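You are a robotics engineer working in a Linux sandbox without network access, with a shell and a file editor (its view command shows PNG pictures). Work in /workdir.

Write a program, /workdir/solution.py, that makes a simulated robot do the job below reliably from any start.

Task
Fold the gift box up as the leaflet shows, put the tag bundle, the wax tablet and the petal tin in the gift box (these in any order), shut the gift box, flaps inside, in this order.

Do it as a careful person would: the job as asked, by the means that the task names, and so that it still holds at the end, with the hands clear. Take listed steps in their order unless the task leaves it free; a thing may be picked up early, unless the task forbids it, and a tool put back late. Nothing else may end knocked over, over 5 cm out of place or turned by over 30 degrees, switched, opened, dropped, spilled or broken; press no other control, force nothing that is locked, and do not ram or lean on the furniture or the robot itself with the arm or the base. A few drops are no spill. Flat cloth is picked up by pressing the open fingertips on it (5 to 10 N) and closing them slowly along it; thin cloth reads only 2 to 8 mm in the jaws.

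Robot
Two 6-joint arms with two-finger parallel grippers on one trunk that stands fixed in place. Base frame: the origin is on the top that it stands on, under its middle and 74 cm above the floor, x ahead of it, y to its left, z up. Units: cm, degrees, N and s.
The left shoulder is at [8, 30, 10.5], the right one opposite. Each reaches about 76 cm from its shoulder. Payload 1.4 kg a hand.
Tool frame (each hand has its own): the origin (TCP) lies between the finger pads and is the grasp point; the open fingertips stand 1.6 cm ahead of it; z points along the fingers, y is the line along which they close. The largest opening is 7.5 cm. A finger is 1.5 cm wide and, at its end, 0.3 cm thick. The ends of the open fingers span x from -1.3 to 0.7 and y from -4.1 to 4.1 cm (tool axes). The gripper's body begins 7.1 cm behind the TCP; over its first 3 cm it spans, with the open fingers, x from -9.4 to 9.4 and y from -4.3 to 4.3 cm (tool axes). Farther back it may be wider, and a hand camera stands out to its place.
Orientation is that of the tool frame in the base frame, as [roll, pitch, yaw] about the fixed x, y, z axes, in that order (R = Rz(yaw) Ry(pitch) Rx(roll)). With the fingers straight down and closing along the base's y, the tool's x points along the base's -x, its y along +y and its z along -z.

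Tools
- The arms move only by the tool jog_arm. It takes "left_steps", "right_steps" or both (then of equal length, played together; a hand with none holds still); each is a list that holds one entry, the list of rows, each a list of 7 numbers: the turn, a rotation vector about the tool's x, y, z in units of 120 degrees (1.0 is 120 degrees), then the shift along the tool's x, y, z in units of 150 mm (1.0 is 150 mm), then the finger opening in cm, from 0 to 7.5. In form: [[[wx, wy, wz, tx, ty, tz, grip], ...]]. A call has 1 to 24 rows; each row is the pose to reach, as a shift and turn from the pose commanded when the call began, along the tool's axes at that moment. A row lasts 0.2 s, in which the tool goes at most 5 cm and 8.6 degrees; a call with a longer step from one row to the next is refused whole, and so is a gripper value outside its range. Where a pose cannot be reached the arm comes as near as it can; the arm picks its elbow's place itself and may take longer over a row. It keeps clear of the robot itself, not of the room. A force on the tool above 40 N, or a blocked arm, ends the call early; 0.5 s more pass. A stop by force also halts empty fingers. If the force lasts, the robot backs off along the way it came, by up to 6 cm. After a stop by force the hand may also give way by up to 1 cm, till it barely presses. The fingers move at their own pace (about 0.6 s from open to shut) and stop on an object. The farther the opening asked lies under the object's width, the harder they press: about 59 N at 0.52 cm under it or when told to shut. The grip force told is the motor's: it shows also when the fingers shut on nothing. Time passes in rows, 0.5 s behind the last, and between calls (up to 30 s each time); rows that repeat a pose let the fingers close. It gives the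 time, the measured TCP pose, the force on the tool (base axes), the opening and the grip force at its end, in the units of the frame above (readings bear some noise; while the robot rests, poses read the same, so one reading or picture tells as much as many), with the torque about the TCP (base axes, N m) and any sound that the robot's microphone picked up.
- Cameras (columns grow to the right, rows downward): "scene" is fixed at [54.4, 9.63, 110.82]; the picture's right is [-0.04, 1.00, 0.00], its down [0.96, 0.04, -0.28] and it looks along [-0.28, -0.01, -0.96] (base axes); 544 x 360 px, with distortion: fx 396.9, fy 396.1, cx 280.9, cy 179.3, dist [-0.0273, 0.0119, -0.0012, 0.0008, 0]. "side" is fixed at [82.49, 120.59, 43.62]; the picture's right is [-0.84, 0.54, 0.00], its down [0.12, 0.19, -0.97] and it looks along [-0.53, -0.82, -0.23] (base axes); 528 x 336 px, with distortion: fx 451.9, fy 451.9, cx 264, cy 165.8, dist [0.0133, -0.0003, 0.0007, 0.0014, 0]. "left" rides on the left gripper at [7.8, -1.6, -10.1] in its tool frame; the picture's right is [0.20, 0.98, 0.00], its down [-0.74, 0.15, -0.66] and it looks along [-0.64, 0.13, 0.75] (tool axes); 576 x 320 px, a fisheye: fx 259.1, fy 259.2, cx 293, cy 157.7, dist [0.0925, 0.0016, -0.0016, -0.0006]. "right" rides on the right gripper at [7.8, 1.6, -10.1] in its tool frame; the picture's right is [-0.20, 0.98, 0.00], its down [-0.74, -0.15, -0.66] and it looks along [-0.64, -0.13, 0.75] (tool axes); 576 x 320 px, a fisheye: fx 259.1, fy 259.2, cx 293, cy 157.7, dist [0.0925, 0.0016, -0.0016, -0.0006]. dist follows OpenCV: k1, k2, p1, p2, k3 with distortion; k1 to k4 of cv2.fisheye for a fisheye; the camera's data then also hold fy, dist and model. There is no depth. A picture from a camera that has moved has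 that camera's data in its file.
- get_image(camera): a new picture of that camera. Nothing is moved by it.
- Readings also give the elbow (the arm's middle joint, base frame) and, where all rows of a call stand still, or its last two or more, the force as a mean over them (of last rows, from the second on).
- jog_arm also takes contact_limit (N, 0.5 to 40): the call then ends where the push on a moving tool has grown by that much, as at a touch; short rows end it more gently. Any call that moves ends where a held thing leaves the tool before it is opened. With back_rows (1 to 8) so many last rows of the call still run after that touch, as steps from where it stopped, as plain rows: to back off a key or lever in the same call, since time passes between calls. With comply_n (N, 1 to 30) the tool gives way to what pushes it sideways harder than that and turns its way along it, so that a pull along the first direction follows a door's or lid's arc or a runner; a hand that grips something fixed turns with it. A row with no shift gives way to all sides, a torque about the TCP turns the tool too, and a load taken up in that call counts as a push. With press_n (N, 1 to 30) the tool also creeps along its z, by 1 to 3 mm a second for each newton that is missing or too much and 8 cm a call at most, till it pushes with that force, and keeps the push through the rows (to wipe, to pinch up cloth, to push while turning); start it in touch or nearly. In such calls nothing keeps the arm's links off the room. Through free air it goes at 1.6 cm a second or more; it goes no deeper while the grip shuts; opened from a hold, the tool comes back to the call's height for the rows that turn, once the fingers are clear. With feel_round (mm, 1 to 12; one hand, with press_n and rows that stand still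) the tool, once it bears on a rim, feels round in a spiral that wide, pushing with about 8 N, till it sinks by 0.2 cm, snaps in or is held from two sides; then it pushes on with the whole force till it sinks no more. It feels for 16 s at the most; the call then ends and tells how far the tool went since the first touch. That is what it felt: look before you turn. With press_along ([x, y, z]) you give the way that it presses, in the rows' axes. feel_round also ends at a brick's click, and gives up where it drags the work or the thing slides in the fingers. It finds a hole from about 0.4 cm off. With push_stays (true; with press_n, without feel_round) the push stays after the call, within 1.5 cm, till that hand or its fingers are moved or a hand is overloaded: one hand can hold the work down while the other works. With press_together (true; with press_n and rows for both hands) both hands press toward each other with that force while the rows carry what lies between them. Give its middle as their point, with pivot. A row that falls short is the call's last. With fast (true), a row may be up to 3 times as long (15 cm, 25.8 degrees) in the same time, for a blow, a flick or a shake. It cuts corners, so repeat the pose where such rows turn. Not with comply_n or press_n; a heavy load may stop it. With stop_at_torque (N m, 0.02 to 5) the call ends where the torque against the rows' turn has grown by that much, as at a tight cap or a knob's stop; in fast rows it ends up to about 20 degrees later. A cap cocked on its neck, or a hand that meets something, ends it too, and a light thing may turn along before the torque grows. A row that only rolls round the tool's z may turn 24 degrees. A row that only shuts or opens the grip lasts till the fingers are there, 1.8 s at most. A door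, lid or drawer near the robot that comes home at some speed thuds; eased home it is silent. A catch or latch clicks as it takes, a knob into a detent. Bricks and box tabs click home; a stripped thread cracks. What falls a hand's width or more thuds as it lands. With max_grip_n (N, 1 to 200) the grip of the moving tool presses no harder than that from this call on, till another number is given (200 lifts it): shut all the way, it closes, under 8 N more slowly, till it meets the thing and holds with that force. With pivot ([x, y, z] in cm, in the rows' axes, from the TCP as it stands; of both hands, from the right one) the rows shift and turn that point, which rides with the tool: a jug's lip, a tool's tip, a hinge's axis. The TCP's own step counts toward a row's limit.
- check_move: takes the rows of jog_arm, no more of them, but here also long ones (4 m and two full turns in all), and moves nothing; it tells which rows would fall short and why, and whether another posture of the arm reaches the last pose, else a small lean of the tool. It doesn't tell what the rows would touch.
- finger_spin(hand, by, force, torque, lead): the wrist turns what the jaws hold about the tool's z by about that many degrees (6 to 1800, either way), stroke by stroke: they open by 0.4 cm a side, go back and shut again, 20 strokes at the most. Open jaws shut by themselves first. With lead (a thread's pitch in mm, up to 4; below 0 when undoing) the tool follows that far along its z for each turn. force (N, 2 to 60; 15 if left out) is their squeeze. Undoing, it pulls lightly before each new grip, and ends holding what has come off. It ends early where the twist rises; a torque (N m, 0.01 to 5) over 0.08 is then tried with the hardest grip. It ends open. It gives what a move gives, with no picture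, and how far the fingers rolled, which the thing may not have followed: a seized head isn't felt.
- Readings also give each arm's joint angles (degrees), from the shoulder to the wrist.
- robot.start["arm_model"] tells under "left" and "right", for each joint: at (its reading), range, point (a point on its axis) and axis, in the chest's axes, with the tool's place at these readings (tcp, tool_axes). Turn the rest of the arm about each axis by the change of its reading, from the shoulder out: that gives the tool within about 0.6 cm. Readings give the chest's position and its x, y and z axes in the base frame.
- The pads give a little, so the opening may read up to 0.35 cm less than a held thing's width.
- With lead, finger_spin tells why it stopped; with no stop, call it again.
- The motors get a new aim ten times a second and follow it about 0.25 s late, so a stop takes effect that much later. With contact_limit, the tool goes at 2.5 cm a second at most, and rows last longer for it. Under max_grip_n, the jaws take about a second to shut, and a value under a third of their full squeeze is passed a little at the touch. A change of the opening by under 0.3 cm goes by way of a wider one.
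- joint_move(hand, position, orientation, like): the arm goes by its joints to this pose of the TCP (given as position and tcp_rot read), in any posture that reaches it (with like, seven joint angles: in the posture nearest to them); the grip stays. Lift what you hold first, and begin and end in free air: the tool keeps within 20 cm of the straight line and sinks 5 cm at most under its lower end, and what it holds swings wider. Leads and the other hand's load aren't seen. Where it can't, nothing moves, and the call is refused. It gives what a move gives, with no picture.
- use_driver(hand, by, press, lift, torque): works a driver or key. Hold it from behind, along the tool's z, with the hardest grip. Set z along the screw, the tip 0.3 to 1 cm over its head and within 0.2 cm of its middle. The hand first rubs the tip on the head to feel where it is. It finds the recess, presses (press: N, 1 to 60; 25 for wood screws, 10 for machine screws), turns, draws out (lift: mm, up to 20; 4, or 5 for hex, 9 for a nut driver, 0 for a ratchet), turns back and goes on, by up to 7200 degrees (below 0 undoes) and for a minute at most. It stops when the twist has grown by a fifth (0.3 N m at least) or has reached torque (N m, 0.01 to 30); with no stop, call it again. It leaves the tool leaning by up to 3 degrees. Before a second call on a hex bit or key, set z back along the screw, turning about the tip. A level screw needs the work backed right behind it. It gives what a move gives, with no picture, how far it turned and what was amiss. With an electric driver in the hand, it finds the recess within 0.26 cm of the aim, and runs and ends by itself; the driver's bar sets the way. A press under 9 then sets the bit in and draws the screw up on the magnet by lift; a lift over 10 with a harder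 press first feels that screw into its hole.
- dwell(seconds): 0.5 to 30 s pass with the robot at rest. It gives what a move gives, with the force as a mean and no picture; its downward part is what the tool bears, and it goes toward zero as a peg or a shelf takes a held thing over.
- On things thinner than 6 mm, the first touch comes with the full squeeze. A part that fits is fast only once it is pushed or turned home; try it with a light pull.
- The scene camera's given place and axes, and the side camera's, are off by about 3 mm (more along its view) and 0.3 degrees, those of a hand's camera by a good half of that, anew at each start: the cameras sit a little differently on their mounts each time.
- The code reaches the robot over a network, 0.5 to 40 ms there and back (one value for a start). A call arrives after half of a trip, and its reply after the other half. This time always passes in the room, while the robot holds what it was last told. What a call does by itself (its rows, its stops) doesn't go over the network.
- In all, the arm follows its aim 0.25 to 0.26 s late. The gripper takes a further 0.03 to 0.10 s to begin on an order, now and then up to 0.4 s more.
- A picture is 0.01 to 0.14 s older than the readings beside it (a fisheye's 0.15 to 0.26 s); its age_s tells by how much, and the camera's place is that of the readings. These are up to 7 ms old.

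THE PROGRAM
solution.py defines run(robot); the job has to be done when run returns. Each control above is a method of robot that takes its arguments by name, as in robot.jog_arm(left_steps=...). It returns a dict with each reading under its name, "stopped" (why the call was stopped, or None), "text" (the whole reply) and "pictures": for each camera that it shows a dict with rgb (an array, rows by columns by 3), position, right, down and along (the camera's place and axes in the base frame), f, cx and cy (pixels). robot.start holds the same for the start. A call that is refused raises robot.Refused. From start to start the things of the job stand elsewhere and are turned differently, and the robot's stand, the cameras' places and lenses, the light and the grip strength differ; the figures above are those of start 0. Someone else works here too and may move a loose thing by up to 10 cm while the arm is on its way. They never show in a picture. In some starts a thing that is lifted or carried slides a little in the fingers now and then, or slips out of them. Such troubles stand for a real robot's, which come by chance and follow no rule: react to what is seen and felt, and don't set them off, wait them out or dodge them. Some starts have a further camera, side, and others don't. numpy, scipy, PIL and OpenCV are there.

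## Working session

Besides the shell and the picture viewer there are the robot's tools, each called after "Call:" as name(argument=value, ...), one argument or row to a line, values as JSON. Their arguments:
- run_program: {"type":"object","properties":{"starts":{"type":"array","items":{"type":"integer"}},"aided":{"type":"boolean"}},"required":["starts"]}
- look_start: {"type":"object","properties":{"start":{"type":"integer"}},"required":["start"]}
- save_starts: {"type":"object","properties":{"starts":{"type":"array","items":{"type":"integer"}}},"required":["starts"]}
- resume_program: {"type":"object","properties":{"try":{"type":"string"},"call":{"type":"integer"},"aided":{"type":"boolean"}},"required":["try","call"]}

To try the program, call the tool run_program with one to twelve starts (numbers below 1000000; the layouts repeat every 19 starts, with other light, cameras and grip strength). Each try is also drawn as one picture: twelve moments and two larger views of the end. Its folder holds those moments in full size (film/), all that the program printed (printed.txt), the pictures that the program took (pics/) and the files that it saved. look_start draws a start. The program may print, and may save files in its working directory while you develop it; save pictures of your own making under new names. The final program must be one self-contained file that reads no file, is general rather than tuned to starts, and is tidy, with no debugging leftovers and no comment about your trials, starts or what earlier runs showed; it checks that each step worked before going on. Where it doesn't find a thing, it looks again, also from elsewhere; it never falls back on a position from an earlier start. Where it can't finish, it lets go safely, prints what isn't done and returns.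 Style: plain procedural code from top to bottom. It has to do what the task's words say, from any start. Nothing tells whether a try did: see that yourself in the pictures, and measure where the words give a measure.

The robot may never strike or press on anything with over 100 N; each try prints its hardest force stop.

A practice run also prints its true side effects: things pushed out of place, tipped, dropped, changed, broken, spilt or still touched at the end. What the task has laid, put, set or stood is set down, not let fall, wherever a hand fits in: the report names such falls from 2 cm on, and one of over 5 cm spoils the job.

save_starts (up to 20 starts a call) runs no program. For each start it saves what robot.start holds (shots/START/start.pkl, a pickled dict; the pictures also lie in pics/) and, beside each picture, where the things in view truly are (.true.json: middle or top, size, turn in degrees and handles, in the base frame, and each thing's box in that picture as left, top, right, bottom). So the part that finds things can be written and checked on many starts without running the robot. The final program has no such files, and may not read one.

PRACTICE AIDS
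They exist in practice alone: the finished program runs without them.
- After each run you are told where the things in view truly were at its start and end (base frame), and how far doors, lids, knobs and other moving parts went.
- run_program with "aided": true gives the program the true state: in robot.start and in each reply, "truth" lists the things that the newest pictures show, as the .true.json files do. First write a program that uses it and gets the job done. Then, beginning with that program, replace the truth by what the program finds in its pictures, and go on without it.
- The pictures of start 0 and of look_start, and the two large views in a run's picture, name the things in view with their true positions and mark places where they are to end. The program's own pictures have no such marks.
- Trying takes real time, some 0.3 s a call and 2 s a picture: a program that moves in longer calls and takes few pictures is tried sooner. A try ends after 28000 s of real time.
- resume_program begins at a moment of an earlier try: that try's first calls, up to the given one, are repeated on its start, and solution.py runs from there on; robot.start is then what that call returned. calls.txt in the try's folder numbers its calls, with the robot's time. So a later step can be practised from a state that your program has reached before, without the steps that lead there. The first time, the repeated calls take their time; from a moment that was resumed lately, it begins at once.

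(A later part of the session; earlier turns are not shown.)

```bash
cd /workdir && ls src dev && cat src/a_geom.py src/b_arm.py
```

```text
dev:
ba.py
begin.py
box.py
cam.py
dry.py
e1.py
e10.py
e11.py
e12.py
e13.py
e14.py
e15.py
e16.py
e2.py
e3.py
e4.py
e5.py
e6.py
e7.py
e8.py
e9.py
lay.py
lib0.py
mk.sh
mont.py
off.py
src_v1
t.py
tl.py

src:
a_geom.py
b_arm.py
c_see.py
d_plan.py
dbg.py
f_fold.py
import itertools

import cv2
import numpy as np
from scipy.spatial import cKDTree
from scipy.spatial.distance import cdist
from scipy.spatial.transform import Rotation

HANDS = ("left", "right")
SIDE = {"left": 1, "right": -1}
OTHER = {"left": "right", "right": "left"}
NEAR = {1: "left", -1: "right"}
UP = np.array([0.0, 0.0, 1.0])

WORLD = {}  # the robot, its last readings, the box's pose and folds, the things on the table
ARM = {}    # for each hand: its geometry, its calibration and what it was last told


# ---------------------------------------------------------------- geometry

def unit(v):
    v = np.asarray(v, float)
    return v / np.linalg.norm(v)


def pose(R, p):
    T = np.zeros(np.broadcast_shapes(np.shape(R)[:-2], np.shape(p)[:-1]) + (4, 4))
    T[..., :3, :3], T[..., :3, 3], T[..., 3, 3] = R, p, 1
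    return T


def shifted(p):
    return pose(np.eye(3), p)


def turn(axis, degrees):
    x, y, z = unit(axis)
    K = np.array([[0, -z, y], [z, 0, -x], [-y, x, 0]])
    angle = np.radians(degrees)[..., None, None]
    return np.eye(3) + np.sin(angle) * K + (1 - np.cos(angle)) * (K @ K)


def about(point, axis, degrees):
    R = turn(axis, degrees)
    return pose(R, point - R @ np.asarray(point, float))


def nudge(x):
    """A motion given as three shifts in cm and a rotation vector in degrees."""
    return pose(cv2.Rodrigues(np.radians(x[3:6]))[0], x[:3])


def on_table(x, y, yaw):
    return pose(turn(UP, yaw), [x, y, 0])


def yaw_of(T):
    return np.degrees(np.arctan2(T[1, 0], T[0, 0]))


def inverse(T):
    return np.linalg.inv(T)


def apply(T, points):
    """Points carried by a pose, or by each of a row of poses."""
    points = np.asarray(points, float)
    if points.ndim == 1:
        return T[..., :3, :3] @ points + T[..., :3, 3]
    return points @ np.swapaxes(T[..., :3, :3], -1, -2) + T[..., None, :3, 3]


def between(A, B):
    D = inverse(A) @ B
    return np.concatenate([D[..., :3, 3], Rotation.from_matrix(D[..., :3, :3]).as_rotvec(degrees=True)], -1)


def heading(azimuth, dip=0.0):
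    a, d = np.radians([azimuth, dip])
    return np.array([np.cos(a) * np.cos(d), np.sin(a) * np.cos(d), -np.sin(d)])


def facing(z, x):
    """The orientation whose z is z and whose x is as near x as can be."""
    z = unit(z)
    x = unit(x - z * (z @ x))
    return np.column_stack([x, np.cross(z, x), z])


def placed(R, at, point):
    """The pose of orientation R that has its own `point` at `at`."""
    return pose(R, np.asarray(at, float) - R @ np.asarray(point, float))

# ---------------------------------------------------------------- the arms

JOINTS = [0, 1, 3, 4, 5, 6]
STIFFNESS = np.radians([80, 80, 80, 10, 10, 10])         # N m per degree of lag
FRICTION = np.array([0.42, 0.9, 0.9, 0.75, 0.62, 0.58])  # degrees that a joint trails its aim
DRAG = np.array([0, 0, 0, 0.7, 0, 0])                    # rows that it trails the others
SAG = np.array([0, 0.08, 0.28, 0.15, 0.15, 0])           # degrees per N m, unseen by the motors
SQUARE = np.array([0.0, 0, 90, 90, 90, 0])               # the posture with every axis along one of the base's
LINK_MIDDLES = (np.eye(6) + np.eye(6, k=1))[:5] / 2
BORNE = np.triu(np.ones((6, 6))) * [0, 1.5, 1.0, 0.45, 0.4, 0.7]  # kg of each link that each joint bears
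WIDE = 7.5
TIP = np.array([-0.1, 0.0, 1.6])


def set_up_arm(hand, start):
    model = start["arm_model"][hand]
    chest = pose(np.array(start["chest axes"]).T, start["chest position"])
    tool = pose(Rotation.from_matrix(np.array(model["tool_axes"]).T).as_matrix(), model["tcp"])
    ARM[hand] = arm = {
        "points": apply(chest, model["point"])[JOINTS],
        "axes": np.array([unit(chest[:3, :3] @ model["axis"][j]) for j in JOINTS]),
        "zero": np.array(model["at"])[JOINTS],
        "home": np.array(model["at"])[JOINTS],
        "range": np.array(model["range"])[JOINTS],
        "tool": chest @ tool,
        "push": np.zeros(3),
        "lead": np.zeros(6),
        "grip": WIDE,
        "told": read_pose(hand),
    }
    tool, points, axes = chain(hand, SQUARE)
    points[:, 1] = points[0, 1]
    arm.update(zero=SQUARE, tool=tool, points=points, axes=np.round(axes))
    arm["mount"] = inverse(read_pose(hand)) @ given_camera(start["pictures"][hand])
    arm["home load"] = weight_load(hand, arm["home"])
    arm["aim"] = read_joints(hand)
    set_errors(hand, np.zeros(15))


def chain(hand, q):
    """Tool pose, joint points and joint axes of the ideal arm."""
    arm = ARM[hand]
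    T, points, axes = np.eye(4), [], []
    for point, axis, angle in zip(arm["points"], arm["axes"], np.moveaxis(q - arm["zero"], -1, 0)):
        T = T @ about(point, axis, angle)
        points.append(apply(T, point))
        axes.append(T[..., :3, :3] @ axis)
    return T @ arm["tool"], np.stack(points, -2), np.stack(axes, -2)


def solve_chain(hand, T):
    """Joint angles of the ideal arm for the tool pose T. Out of reach, they lie beyond the joints' stops."""
    arm = ARM[hand]
    base, shoulder, elbow, bend, swivel, roll = arm["points"]
    wrist = np.r_[roll[:2], swivel[2]]
    upper, fore, short = (complex(v[2], v[0]) for v in (elbow - shoulder, bend - elbow, wrist - bend))
    D = T @ inverse(arm["tool"])
    x, y, z = np.moveaxis(apply(D, wrist) - base, -1, 0)
    swung = np.degrees(np.arctan2(y, x))
    M = turn(UP, -swung) @ D[..., :3, :3]
    pitch = np.arctan2(M[..., 0, 2], M[..., 2, 2])
    span = z + 1j * np.hypot(x, y) - complex(*(shoulder - base)[[2, 0]]) - short * np.exp(1j * pitch)
    cosine = (np.abs(span) ** 2 - abs(upper) ** 2 - abs(fore) ** 2) / (2 * abs(upper * fore))
    third = np.where(cosine < 0.98, np.arccos(np.clip(cosine, -1, 1)), -2) - np.angle(fore / upper)
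    second = np.angle(span / (upper + fore * np.exp(1j * third)))
    angles = np.stack([np.radians(swung), second, third, pitch - second - third,
                       -np.arcsin(np.clip(M[..., 1, 2], -1, 1)), np.arctan2(M[..., 1, 0], M[..., 1, 1])], -1)
    return SQUARE + np.degrees(angles) * np.sign(arm["axes"].sum(1))


def weight_load(hand, q):
    """Torque of the arm's own weight on each joint, N m."""
    T, points, axes = chain(hand, q)
    centres = np.concatenate([LINK_MIDDLES @ points, apply(T, [[-4, 0, -9]])], -2)
    moments = BORNE @ centres - BORNE.sum(1)[:, None] * points
    return 0.0981 * (moments[..., 0] * axes[..., 1] - moments[..., 1] * axes[..., 0])


def set_errors(hand, errors):
    """errors: six joint offsets, the tool's shift in the home posture, and the camera's slip on its mount."""
    arm = ARM[hand]
    arm["errors"] = errors
    arm["shift"] = chain(hand, arm["home"])[0][:3, 3] - chain(hand, arm["home"] + errors[:6])[0][:3, 3] + errors[6:9]


def unseen(hand, q):
    arm = ARM[hand]
    return arm["errors"][:6] + SAG * (weight_load(hand, q) - arm["home load"])


def true_pose(hand, q):
    """Where the tool truly is when the motors read q."""
    return shifted(ARM[hand]["shift"]) @ chain(hand, q + unseen(hand, q))[0]


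def joints_for(hand, T):
    """What the motors must read for the tool to be truly at T."""
    q = solve_chain(hand, shifted(-ARM[hand]["shift"]) @ T)
    return q - unseen(hand, q)


def room(hand, q):
    """Degrees from q to the nearest stop of a joint."""
    return np.minimum(q - ARM[hand]["range"][:, 0], ARM[hand]["range"][:, 1] - q).min(-1)


def read_pose(hand):
    readings = WORLD["readings"]
    R = Rotation.from_euler("xyz", readings[hand + "_tcp_rot"], degrees=True).as_matrix()
    return pose(R, readings[hand + "_position"])


def read_joints(hand):
    return solve_chain(hand, read_pose(hand))


def where(hand):
    return true_pose(hand, read_joints(hand))


def aimed(hand):
    return true_pose(hand, ARM[hand]["aim"])


def note(reply):
    WORLD["readings"].update(reply)
    return reply


def fill_in(paths, step, spin, least=1):
    """Poses along straight lines through the given ones, `step` cm and `spin` degrees apart at most, and how far along each is."""
    paths = np.array(paths)
    gaps = np.array([between(path[:-1], path[1:]) for path in paths])
    sizes = np.maximum(np.linalg.norm(gaps[..., :3], axis=2) / step, np.linalg.norm(gaps[..., 3:], axis=2) / spin)
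    counts = np.ceil(np.maximum(sizes.max(0), least) - 0.01).astype(int)
    parts = [(k, (i + 1) / count) for k, count in enumerate(counts) for i in range(count)]
    return [np.array([path[k] @ nudge(own[k] * t) for k, t in parts]) for path, own in zip(paths, gaps)], np.sum(parts, 1)


def levers(hand, q):
    """How far the fingertips go for a radian of each joint."""
    T, points, axes = chain(hand, q)
    return np.cross(axes, apply(T, TIP)[..., None, :] - points)


def play(rows, **options):
    """Run rows of joint angles, openings and pushes. Each joint is led by its friction and by the lag that gives the push."""
    told = []
    for hand, (qs, grips, pushes) in rows.items():
        arm = ARM[hand]
        leads = [arm["lead"]]
        for change in np.diff(qs, axis=0, prepend=[read_joints(hand)]):
            leads.append(np.clip(leads[-1] + 6 * change, -FRICTION, FRICTION))
        lags = (levers(hand, qs) * pushes[:, None]).sum(2) / 100 / STIFFNESS
        told.append([arm["told"], *chain(hand, qs + leads[1:] + lags + DRAG * np.diff(qs, axis=0, append=qs[-1:]))[0]])
        arm.update(aim=qs[-1], lead=leads[-1], push=pushes[-1], grip=grips[-1])
    told, along = fill_in(told, 4.5, 7.5)
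    for first in range(0, len(along), 24):
        steps, now = {}, slice(first, first + 24)
        for hand, poses in zip(rows, told):
            moves, grips = between(ARM[hand]["told"], poses[now]), rows[hand][1][np.ceil(along[now] - 1.001).astype(int)]
            steps[hand + "_steps"] = [np.c_[moves[:, 3:] / 120, moves[:, :3] / 15, grips].tolist()]
            ARM[hand]["told"] = poses[now][-1]
        if note(WORLD["robot"].jog_arm(**steps, **options))["stopped"]:
            for hand in rows:
                ARM[hand].update(told=read_pose(hand), aim=read_joints(hand), lead=np.zeros(6), push=np.zeros(3))
            return False
    return True


def stop(T, grip, push=(0, 0, 0), step=2.0):
    """A point of a hand's path: its pose, its opening, the force it exerts, and the cm a row on the way there."""
    return {"pose": T, "grip": grip, "push": np.array(push, float), "step": step}


def here(hand):
    return stop(aimed(hand), ARM[hand]["grip"], ARM[hand]["push"])


def follow(paths, rest=0, **options):
    """Move hands together in straight lines through the stops of their paths."""
    poses, grips, pushes, steps = (np.array([[point[key] for point in [here(hand)] + path] for hand, path in paths.items()])
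                                   for key in ("pose", "grip", "push", "step"))
    ramps = np.maximum(1, np.linalg.norm(np.diff(pushes, axis=1), axis=2).max(0) / 5)
    poses, along = fill_in(poses, steps[:, 1:], 5, ramps)
    keep, marks, rows = np.minimum(np.arange(len(along) + rest), len(along) - 1), np.arange(grips.shape[1]), {}
    for k, hand in enumerate(paths):
        qs = joints_for(hand, poses[k][keep])
        if room(hand, qs).min() < 0:
            raise RuntimeError("the %s arm cannot reach a pose" % hand)
        rows[hand] = (qs, np.interp(along[keep], marks, grips[k]),
                      np.array([np.interp(along[keep], marks, part) for part in pushes[k].T]).T)
    return play(rows, **options)


def insist(hand, path, most):
    """Follow a path stop by stop, adding up to `most` N to the push where the fingertips stay behind."""
    extra = np.zeros(3)
    for point in path:
        follow({hand: [dict(point, push=point["push"] + extra)]})
        arms = levers(hand, ARM[hand]["aim"])
        softness = arms.T @ (arms / STIFFNESS[:, None]) * np.radians(0.01) + 0.08 * np.eye(3)
        extra += np.linalg.solve(softness, apply(aimed(hand), TIP) - apply(where(hand), TIP))
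        extra *= most / max(most, np.linalg.norm(extra))
        tell("  i %s" % extra.round(0), hand)  # DEV


def swing(hand, way, grip, rest=1):
    """Move a hand by its joints through the postures of `way`."""
    way = np.array([ARM[hand]["aim"], *way])
    fine = np.vstack([np.linspace(a, b, 9) for a, b in zip(way, way[1:])])
    poses = chain(hand, fine)[0]
    gaps = between(poses[:-1], poses[1:])
    rows = np.r_[0, np.cumsum(np.maximum(np.linalg.norm(gaps[:, :3], axis=1) / 3, np.linalg.norm(gaps[:, 3:], axis=1) / 5.5))]
    count = int(rows[-1]) + 1
    times = np.r_[0.4, np.arange(1, count), count - 0.4, [count] * (rest + 1)] * rows[-1] / count
    qs = np.array([np.interp(times, rows, joint) for joint in fine.T]).T
    return play({hand: (qs, np.full(len(qs), float(grip)), np.zeros((len(qs), 3)))})
```

```bash
cd /workdir && cat src/c_see.py src/d_plan.py
```

```text
# ---------------------------------------------------------------- the box and the cameras

# The box's frame: origin under the middle of its floor, x to the front wall, y to the left side, z up.
CARD = 0.3
FRONT, FLANK, HEIGHT = 6.25, 9.15, 4.3


def mirrored(half):
    return half + [(x, -y) for x, y in half[::-1]]


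def cut_pattern():
    """For each panel: its parent, a point and the direction of its crease, and its outline when flat."""
    panels = {
        "floor": (None, (0, 0), (1, 0), mirrored([(FRONT, FLANK), (-FRONT, FLANK)])),
        "front": ("floor", (FRONT, 0), (0, -1), mirrored([(10.55, 9.3), (FRONT, 9.3)])),
        "top": ("front", (10.55, 0), (0, -1), mirrored([(11.25, 8.85), (10.55, 8.85)])),
        "inner": ("top", (11.25, 0), (0, -1),
                  mirrored([(15.22, 3.4), (15.5, 3.6), (15.5, 6.5), (15.22, 6.7), (15.22, 8.65), (11.25, 8.85)])),
        "back": ("floor", (-FRONT, 0), (0, 1), mirrored([(-FRONT, 9.3), (-10.55, 9.3)])),
        "lid": ("back", (-10.55, 0), (0, 1), mirrored([(-10.55, 8.7), (-22.1, 8.7)])),
        "flap": ("lid", (-22.1, 0), (0, 1), mirrored([(-22.1, 8.1), (-25.48, 7.0)])),
    }
    for s in (1, -1):
        for name, parent, point, axis, outline in (
            ("side", "floor", (0, FLANK * s), (s, 0), [(5.9, FLANK), (5.9, 13.45), (-5.9, 13.45), (-5.9, FLANK)]),
            ("front ear", ("side", s), (5.9, 0), (0, -1), [(11.4, 9.6), (11.4, 12.2), (9.5, 13.2), (5.9, 13.2), (5.9, 9.6)]),
            ("back ear", ("side", s), (-5.9, 0), (0, 1), [(-5.9, 9.6), (-5.9, 13.2), (-9, 13.2), (-10.8, 12.2), (-10.8, 9.6)]),
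            ("wing", "lid", (0, 8.7 * s), (s, 0),
             [(-11.1, 8.7), (-11.8, 10.1), (-13.3, 11.35), (-15.2, 12.08), (-20.1, 12.08), (-21.25, 8.7)]),
        ):
            panels[name, s] = (parent, point, axis, [(x, y * s) for x, y in outline])
    return panels


PANELS = cut_pattern()


def panel_poses(folds):
    poses = {None: np.eye(4)}
    for name, (parent, point, axis, _) in PANELS.items():
        poses[name] = poses[parent] @ about([*point, CARD / 2], [*axis, 0], folds.get(name, 0))
    return poses


def panel_rim(outline, spacing=0.35):
    """Points round a flat panel, on its lower and then on its upper face."""
    outline = np.array(outline, float)
    ring = np.vstack([np.linspace(a, b, max(1, int(np.linalg.norm(b - a) / spacing)), endpoint=False)
                      for a, b in zip(outline, np.roll(outline, -1, 0))])
    return np.array([np.c_[ring, np.full(len(ring), z)] for z in (0, CARD)])


def panel_grid(outline):
    """Points all over a flat panel."""
    grid = np.stack(np.meshgrid(*map(np.arange, np.min(outline, 0), np.max(outline, 0), (0.7, 0.7))), -1).reshape(-1, 2)
    inside = [point for point in grid if cv2.pointPolygonTest(np.float32(outline), tuple(point), False) > 0]
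    return np.array([[x, y, CARD / 2] for x, y in [*inside, *panel_rim(outline)[0, :, :2]]])


RIMS = {name: panel_rim(panel[3]) for name, panel in PANELS.items()}
GRIDS = {name: panel_grid(panel[3]) for name, panel in PANELS.items()}


def box_rings(box, folds):
    poses = panel_poses(folds)
    return [ring for name in PANELS for ring in apply(box @ poses[name], RIMS[name])]


def given_camera(picture):
    R = np.column_stack([picture["right"], picture["down"], picture["along"]])
    return pose(Rotation.from_matrix(R).as_matrix(), picture["position"])


def camera_pose(picture):
    name = picture["camera"]
    if name in HANDS:
        return true_pose(name, picture["joints"]) @ ARM[name]["mount"] @ nudge(ARM[name]["errors"][9:])
    return given_camera(picture) @ nudge(WORLD["slip"][name])


def project(picture, camera, points):
    c = (np.asarray(points, float) - camera[:3, 3]) @ camera[:3, :3]
    k = picture.get("dist", np.zeros(5))
    if picture.get("model") == "fisheye":
        r = np.hypot(c[..., 0], c[..., 1]) + 1e-9
        t = np.arctan2(r, c[..., 2])
        t2 = np.minimum(t * t, 2.5)
        scale = t * (1 + t2 * (k[0] + t2 * (k[1] + t2 * (k[2] + t2 * k[3])))) / r
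        x, y = c[..., 0] * scale, c[..., 1] * scale
    else:
        a, b = c[..., 0] / c[..., 2], c[..., 1] / c[..., 2]
        r2 = np.minimum(a * a + b * b, 2.0)
        scale = 1 + r2 * (k[0] + r2 * (k[1] + r2 * k[4]))
        x = a * scale + 2 * k[2] * a * b + k[3] * (r2 + 2 * a * a)
        y = b * scale + k[2] * (r2 + 2 * b * b) + 2 * k[3] * a * b
    return np.stack([picture["f"] * x + picture["cx"], picture.get("fy", picture["f"]) * y + picture["cy"]], -1)


def sample(image, pixels):
    pixels = pixels.astype(np.float32)
    return cv2.remap(image, pixels[..., 0], pixels[..., 1], cv2.INTER_LINEAR, borderMode=cv2.BORDER_CONSTANT)


def develop(picture, camera):
    """Add to a picture what the measurements need: how green each pixel is, and the arm's posture."""
    smooth = cv2.GaussianBlur(picture["rgb"].astype(np.float32), (0, 0), 0.7)
    green = (smooth[..., 1] - smooth[..., 0]) / (smooth[..., 1] + smooth[..., 0] + 12)
    level = np.median(green[green > 0.12]) if (green > 0.12).any() else 1.0
    picture = dict(picture, camera=camera, smooth=smooth, green=np.clip(green / level, 0, 1).astype(np.float32))
    if camera in HANDS:
        tool = given_camera(picture) @ inverse(ARM[camera]["mount"])
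        picture["joints"] = solve_chain(camera, tool)
    return picture


def look(camera):
    return develop(note(WORLD["robot"].get_image(camera=camera))["pictures"][camera], camera)


def silhouette(picture, camera, rings):
    """Which rim points lie on the box's outline in this picture, where, and the outline's normals there."""
    rows, columns = picture["green"].shape
    drawn = [project(picture, camera, ring) for ring in rings]
    mask = np.zeros((2 * rows, 2 * columns), np.uint8)
    for ring in drawn + [(a + b) / 2 for a, b in zip(drawn[::2], drawn[1::2])]:
        cv2.fillPoly(mask, [np.round(ring * 16).astype(np.int32)], 255, shift=3)
    pixels = np.vstack(drawn)
    along = np.vstack([np.roll(ring, -1, 0) - ring for ring in drawn])
    normals = along[:, ::-1] * [1, -1] / (np.linalg.norm(along, axis=1, keepdims=True) + 1e-9)
    inside = sample(mask, 2 * (pixels[:, None] + np.array([-2.5, -0.9, 0.9, 2.5])[:, None] * normals[:, None])) > 127
    outward = (inside == [True, True, False, False]).all(1)
    inward = (inside == [False, False, True, True]).all(1)
    normals[inward] *= -1
    keep = (outward | inward) & (pixels > 6).all(1) & (pixels < [columns - 7, rows - 7]).all(1)
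    return np.flatnonzero(keep), pixels[keep], normals[keep]


def find_edges(picture, camera, rings, reach):
    """Look across the expected outline, `reach` pixels each way, for the step from green to something lighter."""
    index, pixels, normals = silhouette(picture, camera, rings)
    if len(index) == 0:
        return index, pixels, normals
    offsets = np.arange(-reach - 3, reach + 3.01, 0.5)
    lines = pixels[:, None] + offsets[:, None] * normals[:, None]
    green, colour, offsets = sample(picture["green"], lines), sample(picture["smooth"], lines), offsets[6:-6]
    contrast = np.linalg.norm(colour[:, 7:-5] - colour[:, 5:-7], axis=2)
    is_edge = (green[:, :-12] - green[:, 12:] > 0.5) & (colour[:, 12:].sum(2) > colour[:, :-12].sum(2))
    score = is_edge * contrast * np.exp(-0.5 * (offsets / reach) ** 2)
    best, each = np.clip(score.argmax(1), 1, len(offsets) - 2), np.arange(len(index))
    a, b, c = contrast[each, best - 1], contrast[each, best], contrast[each, best + 1]
    offset = offsets[best] + 0.5 * np.clip(0.5 * (a - c) / np.minimum(a - 2 * b + c, -1e-3), -1, 1)
    found = score.max(1) > 6
    return index[found], (pixels + offset[:, None] * normals)[found], normals[found]


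def fit_outline(pictures, adopt, guess, prior, spread, reaches):
    """Tune values till the box's outline lies on its edges in the pictures. adopt(values) gives the box's rings."""
    values = np.array(guess, float)

    def misses(x):
        points = np.vstack(adopt(x))
        return np.concatenate([((project(picture, camera_pose(picture), points[index]) - pixels) * normals).sum(1)
                               for picture, (index, pixels, normals) in zip(pictures, edges)])

    for reach in reaches:
        rings = adopt(values)
        edges = [find_edges(p, camera_pose(p), rings, reach if p["camera"] in HANDS else max(2, reach // 3)) for p in pictures]
        miss = misses(values)
        J = np.array([(misses(values + 0.01 * e) - miss) / 0.01 for e in np.eye(len(values))]).T
        change = np.zeros(len(values))
        for _ in range(5):
            weight = 0.25 / (1 + ((miss + J @ change) / (reach / 4)) ** 2) ** 2 * (3 / reach) ** 2
            H = J.T @ (J * weight[:, None]) + np.diag(spread ** -2.0)
            change = -np.linalg.solve(H, J.T @ (weight * miss) + (values - prior) / spread ** 2)
        values += change
    adopt(values)
    return values, np.sqrt(np.diag(np.linalg.inv(H))), int((np.abs(miss + J @ change) < 1.2).sum())


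def blank_template(scale):
    """The flat blank from above, `scale` pixels a cm: 1 on the card, -1 in a band round it. Its origin is at the middle."""
    size = int(32 * scale)
    card = np.zeros((2 * size + 1, 2 * size + 1), np.uint8)
    for panel in PANELS.values():
        cv2.fillPoly(card, [np.round((np.array(panel[3]) * scale + size) * 16).astype(np.int32)], 1, shift=4)
    band = cv2.distanceTransform(1 - card, cv2.DIST_L2, 3) < 3 * scale
    return (2.0 * card - band).astype(np.float32), size


def evidence(picture):
    """1 where the picture shows card, -1 where it shows something else, 0 where a dark hand may hide either."""
    light = picture["smooth"].sum(2)
    is_card = picture["green"] > 0.5
    lighter = light > (np.median(light[is_card]) if is_card.any() else 0)
    return np.where(is_card, 1.0, -1.0 * lighter).astype(np.float32)


def search_blank(picture):
    """Place and heading of the flat blank in a picture from above, and how well it matches."""
    x, y = np.meshgrid(np.arange(-32, 80, 0.5), np.arange(-70, 70, 0.5))
    above = sample(evidence(picture), project(picture, camera_pose(picture), np.stack([x, y, 0 * x + CARD], -1)))
    template, size = blank_template(2)
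    best = (-np.inf, None)
    for yaw in range(-180, 180, 3):
        turned = cv2.warpAffine(template, cv2.getRotationMatrix2D((size, size), -yaw, 1), template.shape)
        _, score, _, (i, j) = cv2.minMaxLoc(cv2.matchTemplate(above, turned, cv2.TM_CCORR))
        if score > best[0]:
            best = (score, np.array([x[0, i + size], y[j + size, 0], yaw]))
    return best[1], best[0] / np.abs(template).sum()


def rough_wrist_offsets(hand, pictures):
    """The wrist's offsets that lay the blank best over its area in the pictures."""
    template, size = blank_template(1)
    j, i = np.nonzero(template)
    points, signs = apply(WORLD["box"], np.c_[i - size, j - size, 0 * i + CARD]), template[j, i]
    maps = [cv2.GaussianBlur(evidence(p), (0, 0), 4) for p in pictures]

    def overlap(offsets):
        set_errors(hand, np.r_[0, 0, 0, offsets, np.zeros(9)])
        seen = [sample(m, project(p, camera_pose(p), points)[None])[0] for p, m in zip(pictures, maps)]
        return sum(s @ signs / (np.abs(s).sum() + 1) for s in seen)

    best = np.zeros(3)
    for stride in (4, 4, 2, 2, 1, 1, 0.5):
        best = max((best + stride * (np.array(d) - 1) for d in np.ndindex(3, 3, 3)), key=overlap)
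    return np.r_[0, 0, 0, best, np.zeros(9)]


ERROR_SPREAD = np.r_[0.4, 0.4, 0.4, 4, 2, 4, [0.35] * 3, [0.15] * 6]


def fit_calibration(pictures):
    """Find both arms' errors, the scene camera's slip and the blank's pose from pictures of the flat blank."""
    def adopt(x):
        set_errors("left", x[:15])
        set_errors("right", x[15:30])
        WORLD["slip"]["scene"] = x[30:36]
        WORLD["box"] = on_table(*x[36:])
        return box_rings(WORLD["box"], {})

    place = np.r_[WORLD["box"][:2, 3], yaw_of(WORLD["box"])]
    rough = [rough_wrist_offsets(hand, [p for p in pictures if p["camera"] == hand]) for hand in HANDS]
    spread = np.r_[ERROR_SPREAD, ERROR_SPREAD, 0.3, 0.3, 0.6, [0.3] * 3, 3, 3, 5]
    return fit_outline(pictures, adopt, np.r_[rough[0], rough[1], np.zeros(6), place], np.r_[np.zeros(36), place],
                       spread, (24, 16, 12, 8, 5, 3, 3))



# ---------------------------------------------------------------- keeping clear

# Balls (x, y, z, radius) that fill a finger (y from its pad outward) and the rest of a hand, in the tool's frame.
FINGER = np.array([[-0.1, 0.2, 1.1, 0.5], [-0.6, 0.3, -0.2, 0.8], [-0.5, 0.5, -1.8, 1.0], [-2.2, 0.5, -1.9, 1.0],
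                   [-0.8, 1.0, -4.2, 1.4], [-3.6, 0.9, -3.8, 1.3], [-6.0, 0.7, -5.1, 1.3], [-8.5, 0.5, -5.9, 1.2],
                   [-1.0, 0.6, -6.3, 1.6]])
PALM = np.array([[-0.6, -3, -8, 1.5], [-0.6, 3, -8, 1.5], [-0.6, 0, -8, 1.5], [-8, -3, -8, 1.5], [-8, 3, -8, 1.5],
                 [-8, 0, -8.3, 1.8], [-4.4, -3, -8, 1.5], [-4.4, 3, -8, 1.5], [-4.4, 0, -10.5, 3], [-4.4, 0, -13.5, 3],
                 [-4.4, 0, -16.7, 3.6], [1, 0, -11.3, 0.9], [3.2, 0, -11.3, 1.1], [5.5, 0, -11.3, 1.3]])
MAST = np.array([[0, 0, 1.5, 4.4], [0, 0, 6, 3]] + [[-0.243 * z, 0, 8 + z, 1.8] for z in range(2, 50, 3)])
LINKS = [(0, -0.8, 4), (0, 1, 4)] + [(1, t, 3.4) for t in (0.2, 0.4, 0.6, 0.8)] + [(2, 0, 4.5)] \
    + [(2, t, 4) for t in (0.2, 0.4, 0.6, 0.8)] + [(3, 0, 3.7)]


def carried(T, balls):
    centres = apply(T, balls[:, :3])
    return np.concatenate([centres, np.broadcast_to(balls[:, 3:], centres.shape[:-1] + (1,))], -1)


def hand_balls(hand, grip):
    """The fingers' balls, from the tips back and in pairs, then the rest of the hand's."""
    finger = FINGER + [0, grip / 2, 0, 0]
    return np.vstack([np.stack([finger, finger * [1, -1, 1, 1]], 1).reshape(-1, 4), PALM, [8.3, -1.6 * SIDE[hand], -10.8, 1.7]])


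def arm_balls(hand, q, grip, truly=True):
    """Balls that fill the hand and then the arm, where they truly are or where the motors think they are."""
    T, points, axes = chain(hand, q + truly * unseen(hand, q))
    centres = np.stack([points[..., j, :] * (1 - t) + points[..., j + 1, :] * t for j, t, _ in LINKS] + [points[..., 4, :]], -2)
    radii = np.broadcast_to([[r] for _, _, r in LINKS] + [[3.3]], centres.shape[:-1] + (1,))
    balls = np.concatenate([carried(T, hand_balls(hand, grip)), np.concatenate([centres, radii], -1)], -2)
    return balls + truly * np.r_[ARM[hand]["shift"], 0]


HAND = 2 * len(FINGER) + len(PALM) + 1


def gap(a, b):
    """The least distance between two sets of balls."""
    a, b = np.reshape(a, (-1, 4)), np.reshape(b, (-1, 4))
    return (cdist(a[:, :3], b[:, :3]) - a[:, 3:] - b[:, 3]).min(initial=99.0)


def self_gap(hand, q, grip):
    balls = arm_balls(hand, np.atleast_2d(q), grip, False)
    own = np.linalg.norm(balls[:, :HAND, None, :3] - balls[:, None, HAND:HAND + 7, :3], axis=3)
    return min(gap(balls, MAST), (own - balls[:, :HAND, None, 3] - balls[:, None, HAND:HAND + 7, 3]).min())


def box_points(box, folds):
    """Points all over the card, panel by panel."""
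    poses = panel_poses(folds)
    return {name: apply(box @ poses[name], GRIDS[name]) for name in PANELS}


def box_shape(changes=None, touched=(), box=None):
    """The box, with some folds changed, as an obstacle: all of it for a hand, less the touched panels for its fingers."""
    points = box_points(WORLD["box"] if box is None else box, {**WORLD["folds"], **(changes or {})})
    untouched = [points[name] for name in points if name not in touched]
    return cKDTree(np.vstack(list(points.values()))), np.vstack(untouched + [-99 * UP])


def swept(folds, touched=()):
    """The shape that the box sweeps on its way through folds."""
    shapes = [box_shape(each, touched) for each in folds]
    return cKDTree(np.unique(np.vstack([tree.data for tree, _ in shapes]), axis=0)), np.unique(np.vstack([rest for _, rest in shapes]), axis=0)


def finger_gap(T, grip, points):
    x, y, z = apply(inverse(T), points).T
    y = np.abs(y) - grip / 2
    thickness = np.minimum(0.76 - 0.29 * z, 2.2)
    slope = 0.75 * (z - np.interp(x, [-9.4, -6, -4, -2, -0.7, 0.7], [-5, -3.9, -2.4, 0, 1.6, 3.4]))
    return np.max([-y, y - thickness, x - 0.6, -9.4 - x, z - 1.6, -7.1 - z, slope], axis=0).min()


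def thing_balls(but=None):
    return np.vstack([[0, 0, -99, 0]] + [carried(thing["pose"], thing["balls"]) for name, thing in WORLD["things"].items() if name != but])


def margins(hand, path, qs):
    """How much room a path leaves to each kind of obstacle, in units of what is just comfortable; the quick checks come first."""
    grip = max(point["grip"] for point in path)
    yield "joints", min(room(hand, qs).min() - 2, 100 - np.abs(np.diff(qs, axis=0)).max(initial=0)) / 8
    balls = arm_balls(hand, qs, grip)
    ahead, aside, height = np.moveaxis(apply(inverse(WORLD["table"]), balls[..., :3]) - balls[..., 3:], -1, 0)
    yield "table", np.maximum(ahead, height)[:, 4:HAND].min() / 0.7
    yield "walls", min(aside.min() - WORLD["bounds"][1], ahead.min() - WORLD["bounds"][0])
    yield "itself", (self_gap(hand, qs, grip) - 1) / 1.5
    yield "things", gap(balls[:, :HAND], thing_balls(path[0].get("thing"))) / 0.8
    shaped = [(point, own[len(FINGER) * 2:]) for point, own in zip(path, balls) if "shape" in point]
    yield "palm", min([(point["shape"][0].query(own[:, :3], distance_upper_bound=9)[0] - own[:, 3]).min() for point, own in shaped] + [9])
    yield "fingers", min([finger_gap(point["pose"], point["grip"], point["shape"][1]) for point, _ in shaped] + [9]) / 0.4


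def strain(margin):
    return np.exp(-max(margin, -3)) + 10 * (margin < 0)


def shortlist(hand, options, count):
    """The best few of the (cost, path) options, with what they cost once their lack of room is counted."""
    best = []
    for cost, path in sorted(options, key=lambda option: option[0]):
        limit = best[-1][0] if len(best) == count else 25
        if cost > limit:
            break
        qs = joints_for(hand, np.array([point["pose"] for point in path]))
        for _, margin in margins(hand, path, qs):
            cost += strain(margin)
            if cost > limit:
                break
        else:
            best = sorted(best + [(cost, path, qs)], key=lambda option: option[0])[:count]
    return best


def both_ways(hand, qs, grip):
    return [arm_balls(hand, qs, grip, truly) for truly in (True, False)]


def arms_gap(first, second):
    """The gap between two arms, the lesser of the true one and the one that the motors reckon with."""
    return min(gap(a, b) for a, b in zip(first, second))


def choose(options, counts=(16, 40)):
    """The pair of paths, one of each hand's options, that leaves most room, and its cost."""
    lists = [[(cost, path, both_ways(hand, qs, max(point["grip"] for point in path)))
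              for cost, path, qs in shortlist(hand, options[hand], count)] for hand, count in zip(options, counts)]
    best = (np.inf, None)
    for first, second in sorted(itertools.product(*lists), key=lambda pair: pair[0][0] + pair[1][0]):
        if first[0] + second[0] > best[0]:
            break
        cost = first[0] + second[0] + strain((arms_gap(first[2], second[2]) - 1) / 2)
        if cost < best[0]:
            best = (cost, dict(zip(options, (first[1], second[1]))))
    return best


def reach(hand, goal):
    """Swing a hand through free air to a stop, by the shortest way found that keeps clear."""
    first, last, grip = ARM[hand]["aim"], joints_for(hand, goal["pose"]), max(goal["grip"], ARM[hand]["grip"])
    other = both_ways(OTHER[hand], ARM[OTHER[hand]]["aim"], ARM[OTHER[hand]]["grip"])
    shape, chance = box_shape(), np.random.default_rng(0)

    def cost_of(way, limit):
        way = [first, *way]
        qs = np.vstack([np.linspace(a, b, 2 + int(np.abs((b - a) * [1, 1, 1, 0.7, 0.6, 0.4]).max() / 4)) for a, b in zip(way, way[1:])])
        path = [dict(goal, pose=T, grip=grip, shape=shape) for T in true_pose(hand, qs)]
        cost = len(qs) / 80
        for name, margin in margins(hand, path, qs):
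            cost += strain(margin if name in ("joints", "walls") else margin / (4 if name == "fingers" else 2))
            if cost > limit:
                return cost
        return cost + strain((arms_gap(both_ways(hand, qs, grip), other) - 1) / 2)

    raised = [[joints_for(hand, shifted(height * UP) @ true_pose(hand, q)) for q in (first, last)] for height in (5, 10, 16)]
    ways = [[last]] + [[*way, last] for way in raised] + [[way[0], ARM[hand]["home"], way[1], last] for way in raised]
    ways += [[(first + last) / 2 + chance.normal([0, -5, -15, 0, 0, 0], [20, 12, 15, 20, 15, 25]), last] for _ in range(25)]
    best = (np.inf, None)
    for way in ways:
        best = min(best, (cost_of(way, best[0]), way), key=lambda option: option[0])
    return swing(hand, best[1], goal["grip"])
```

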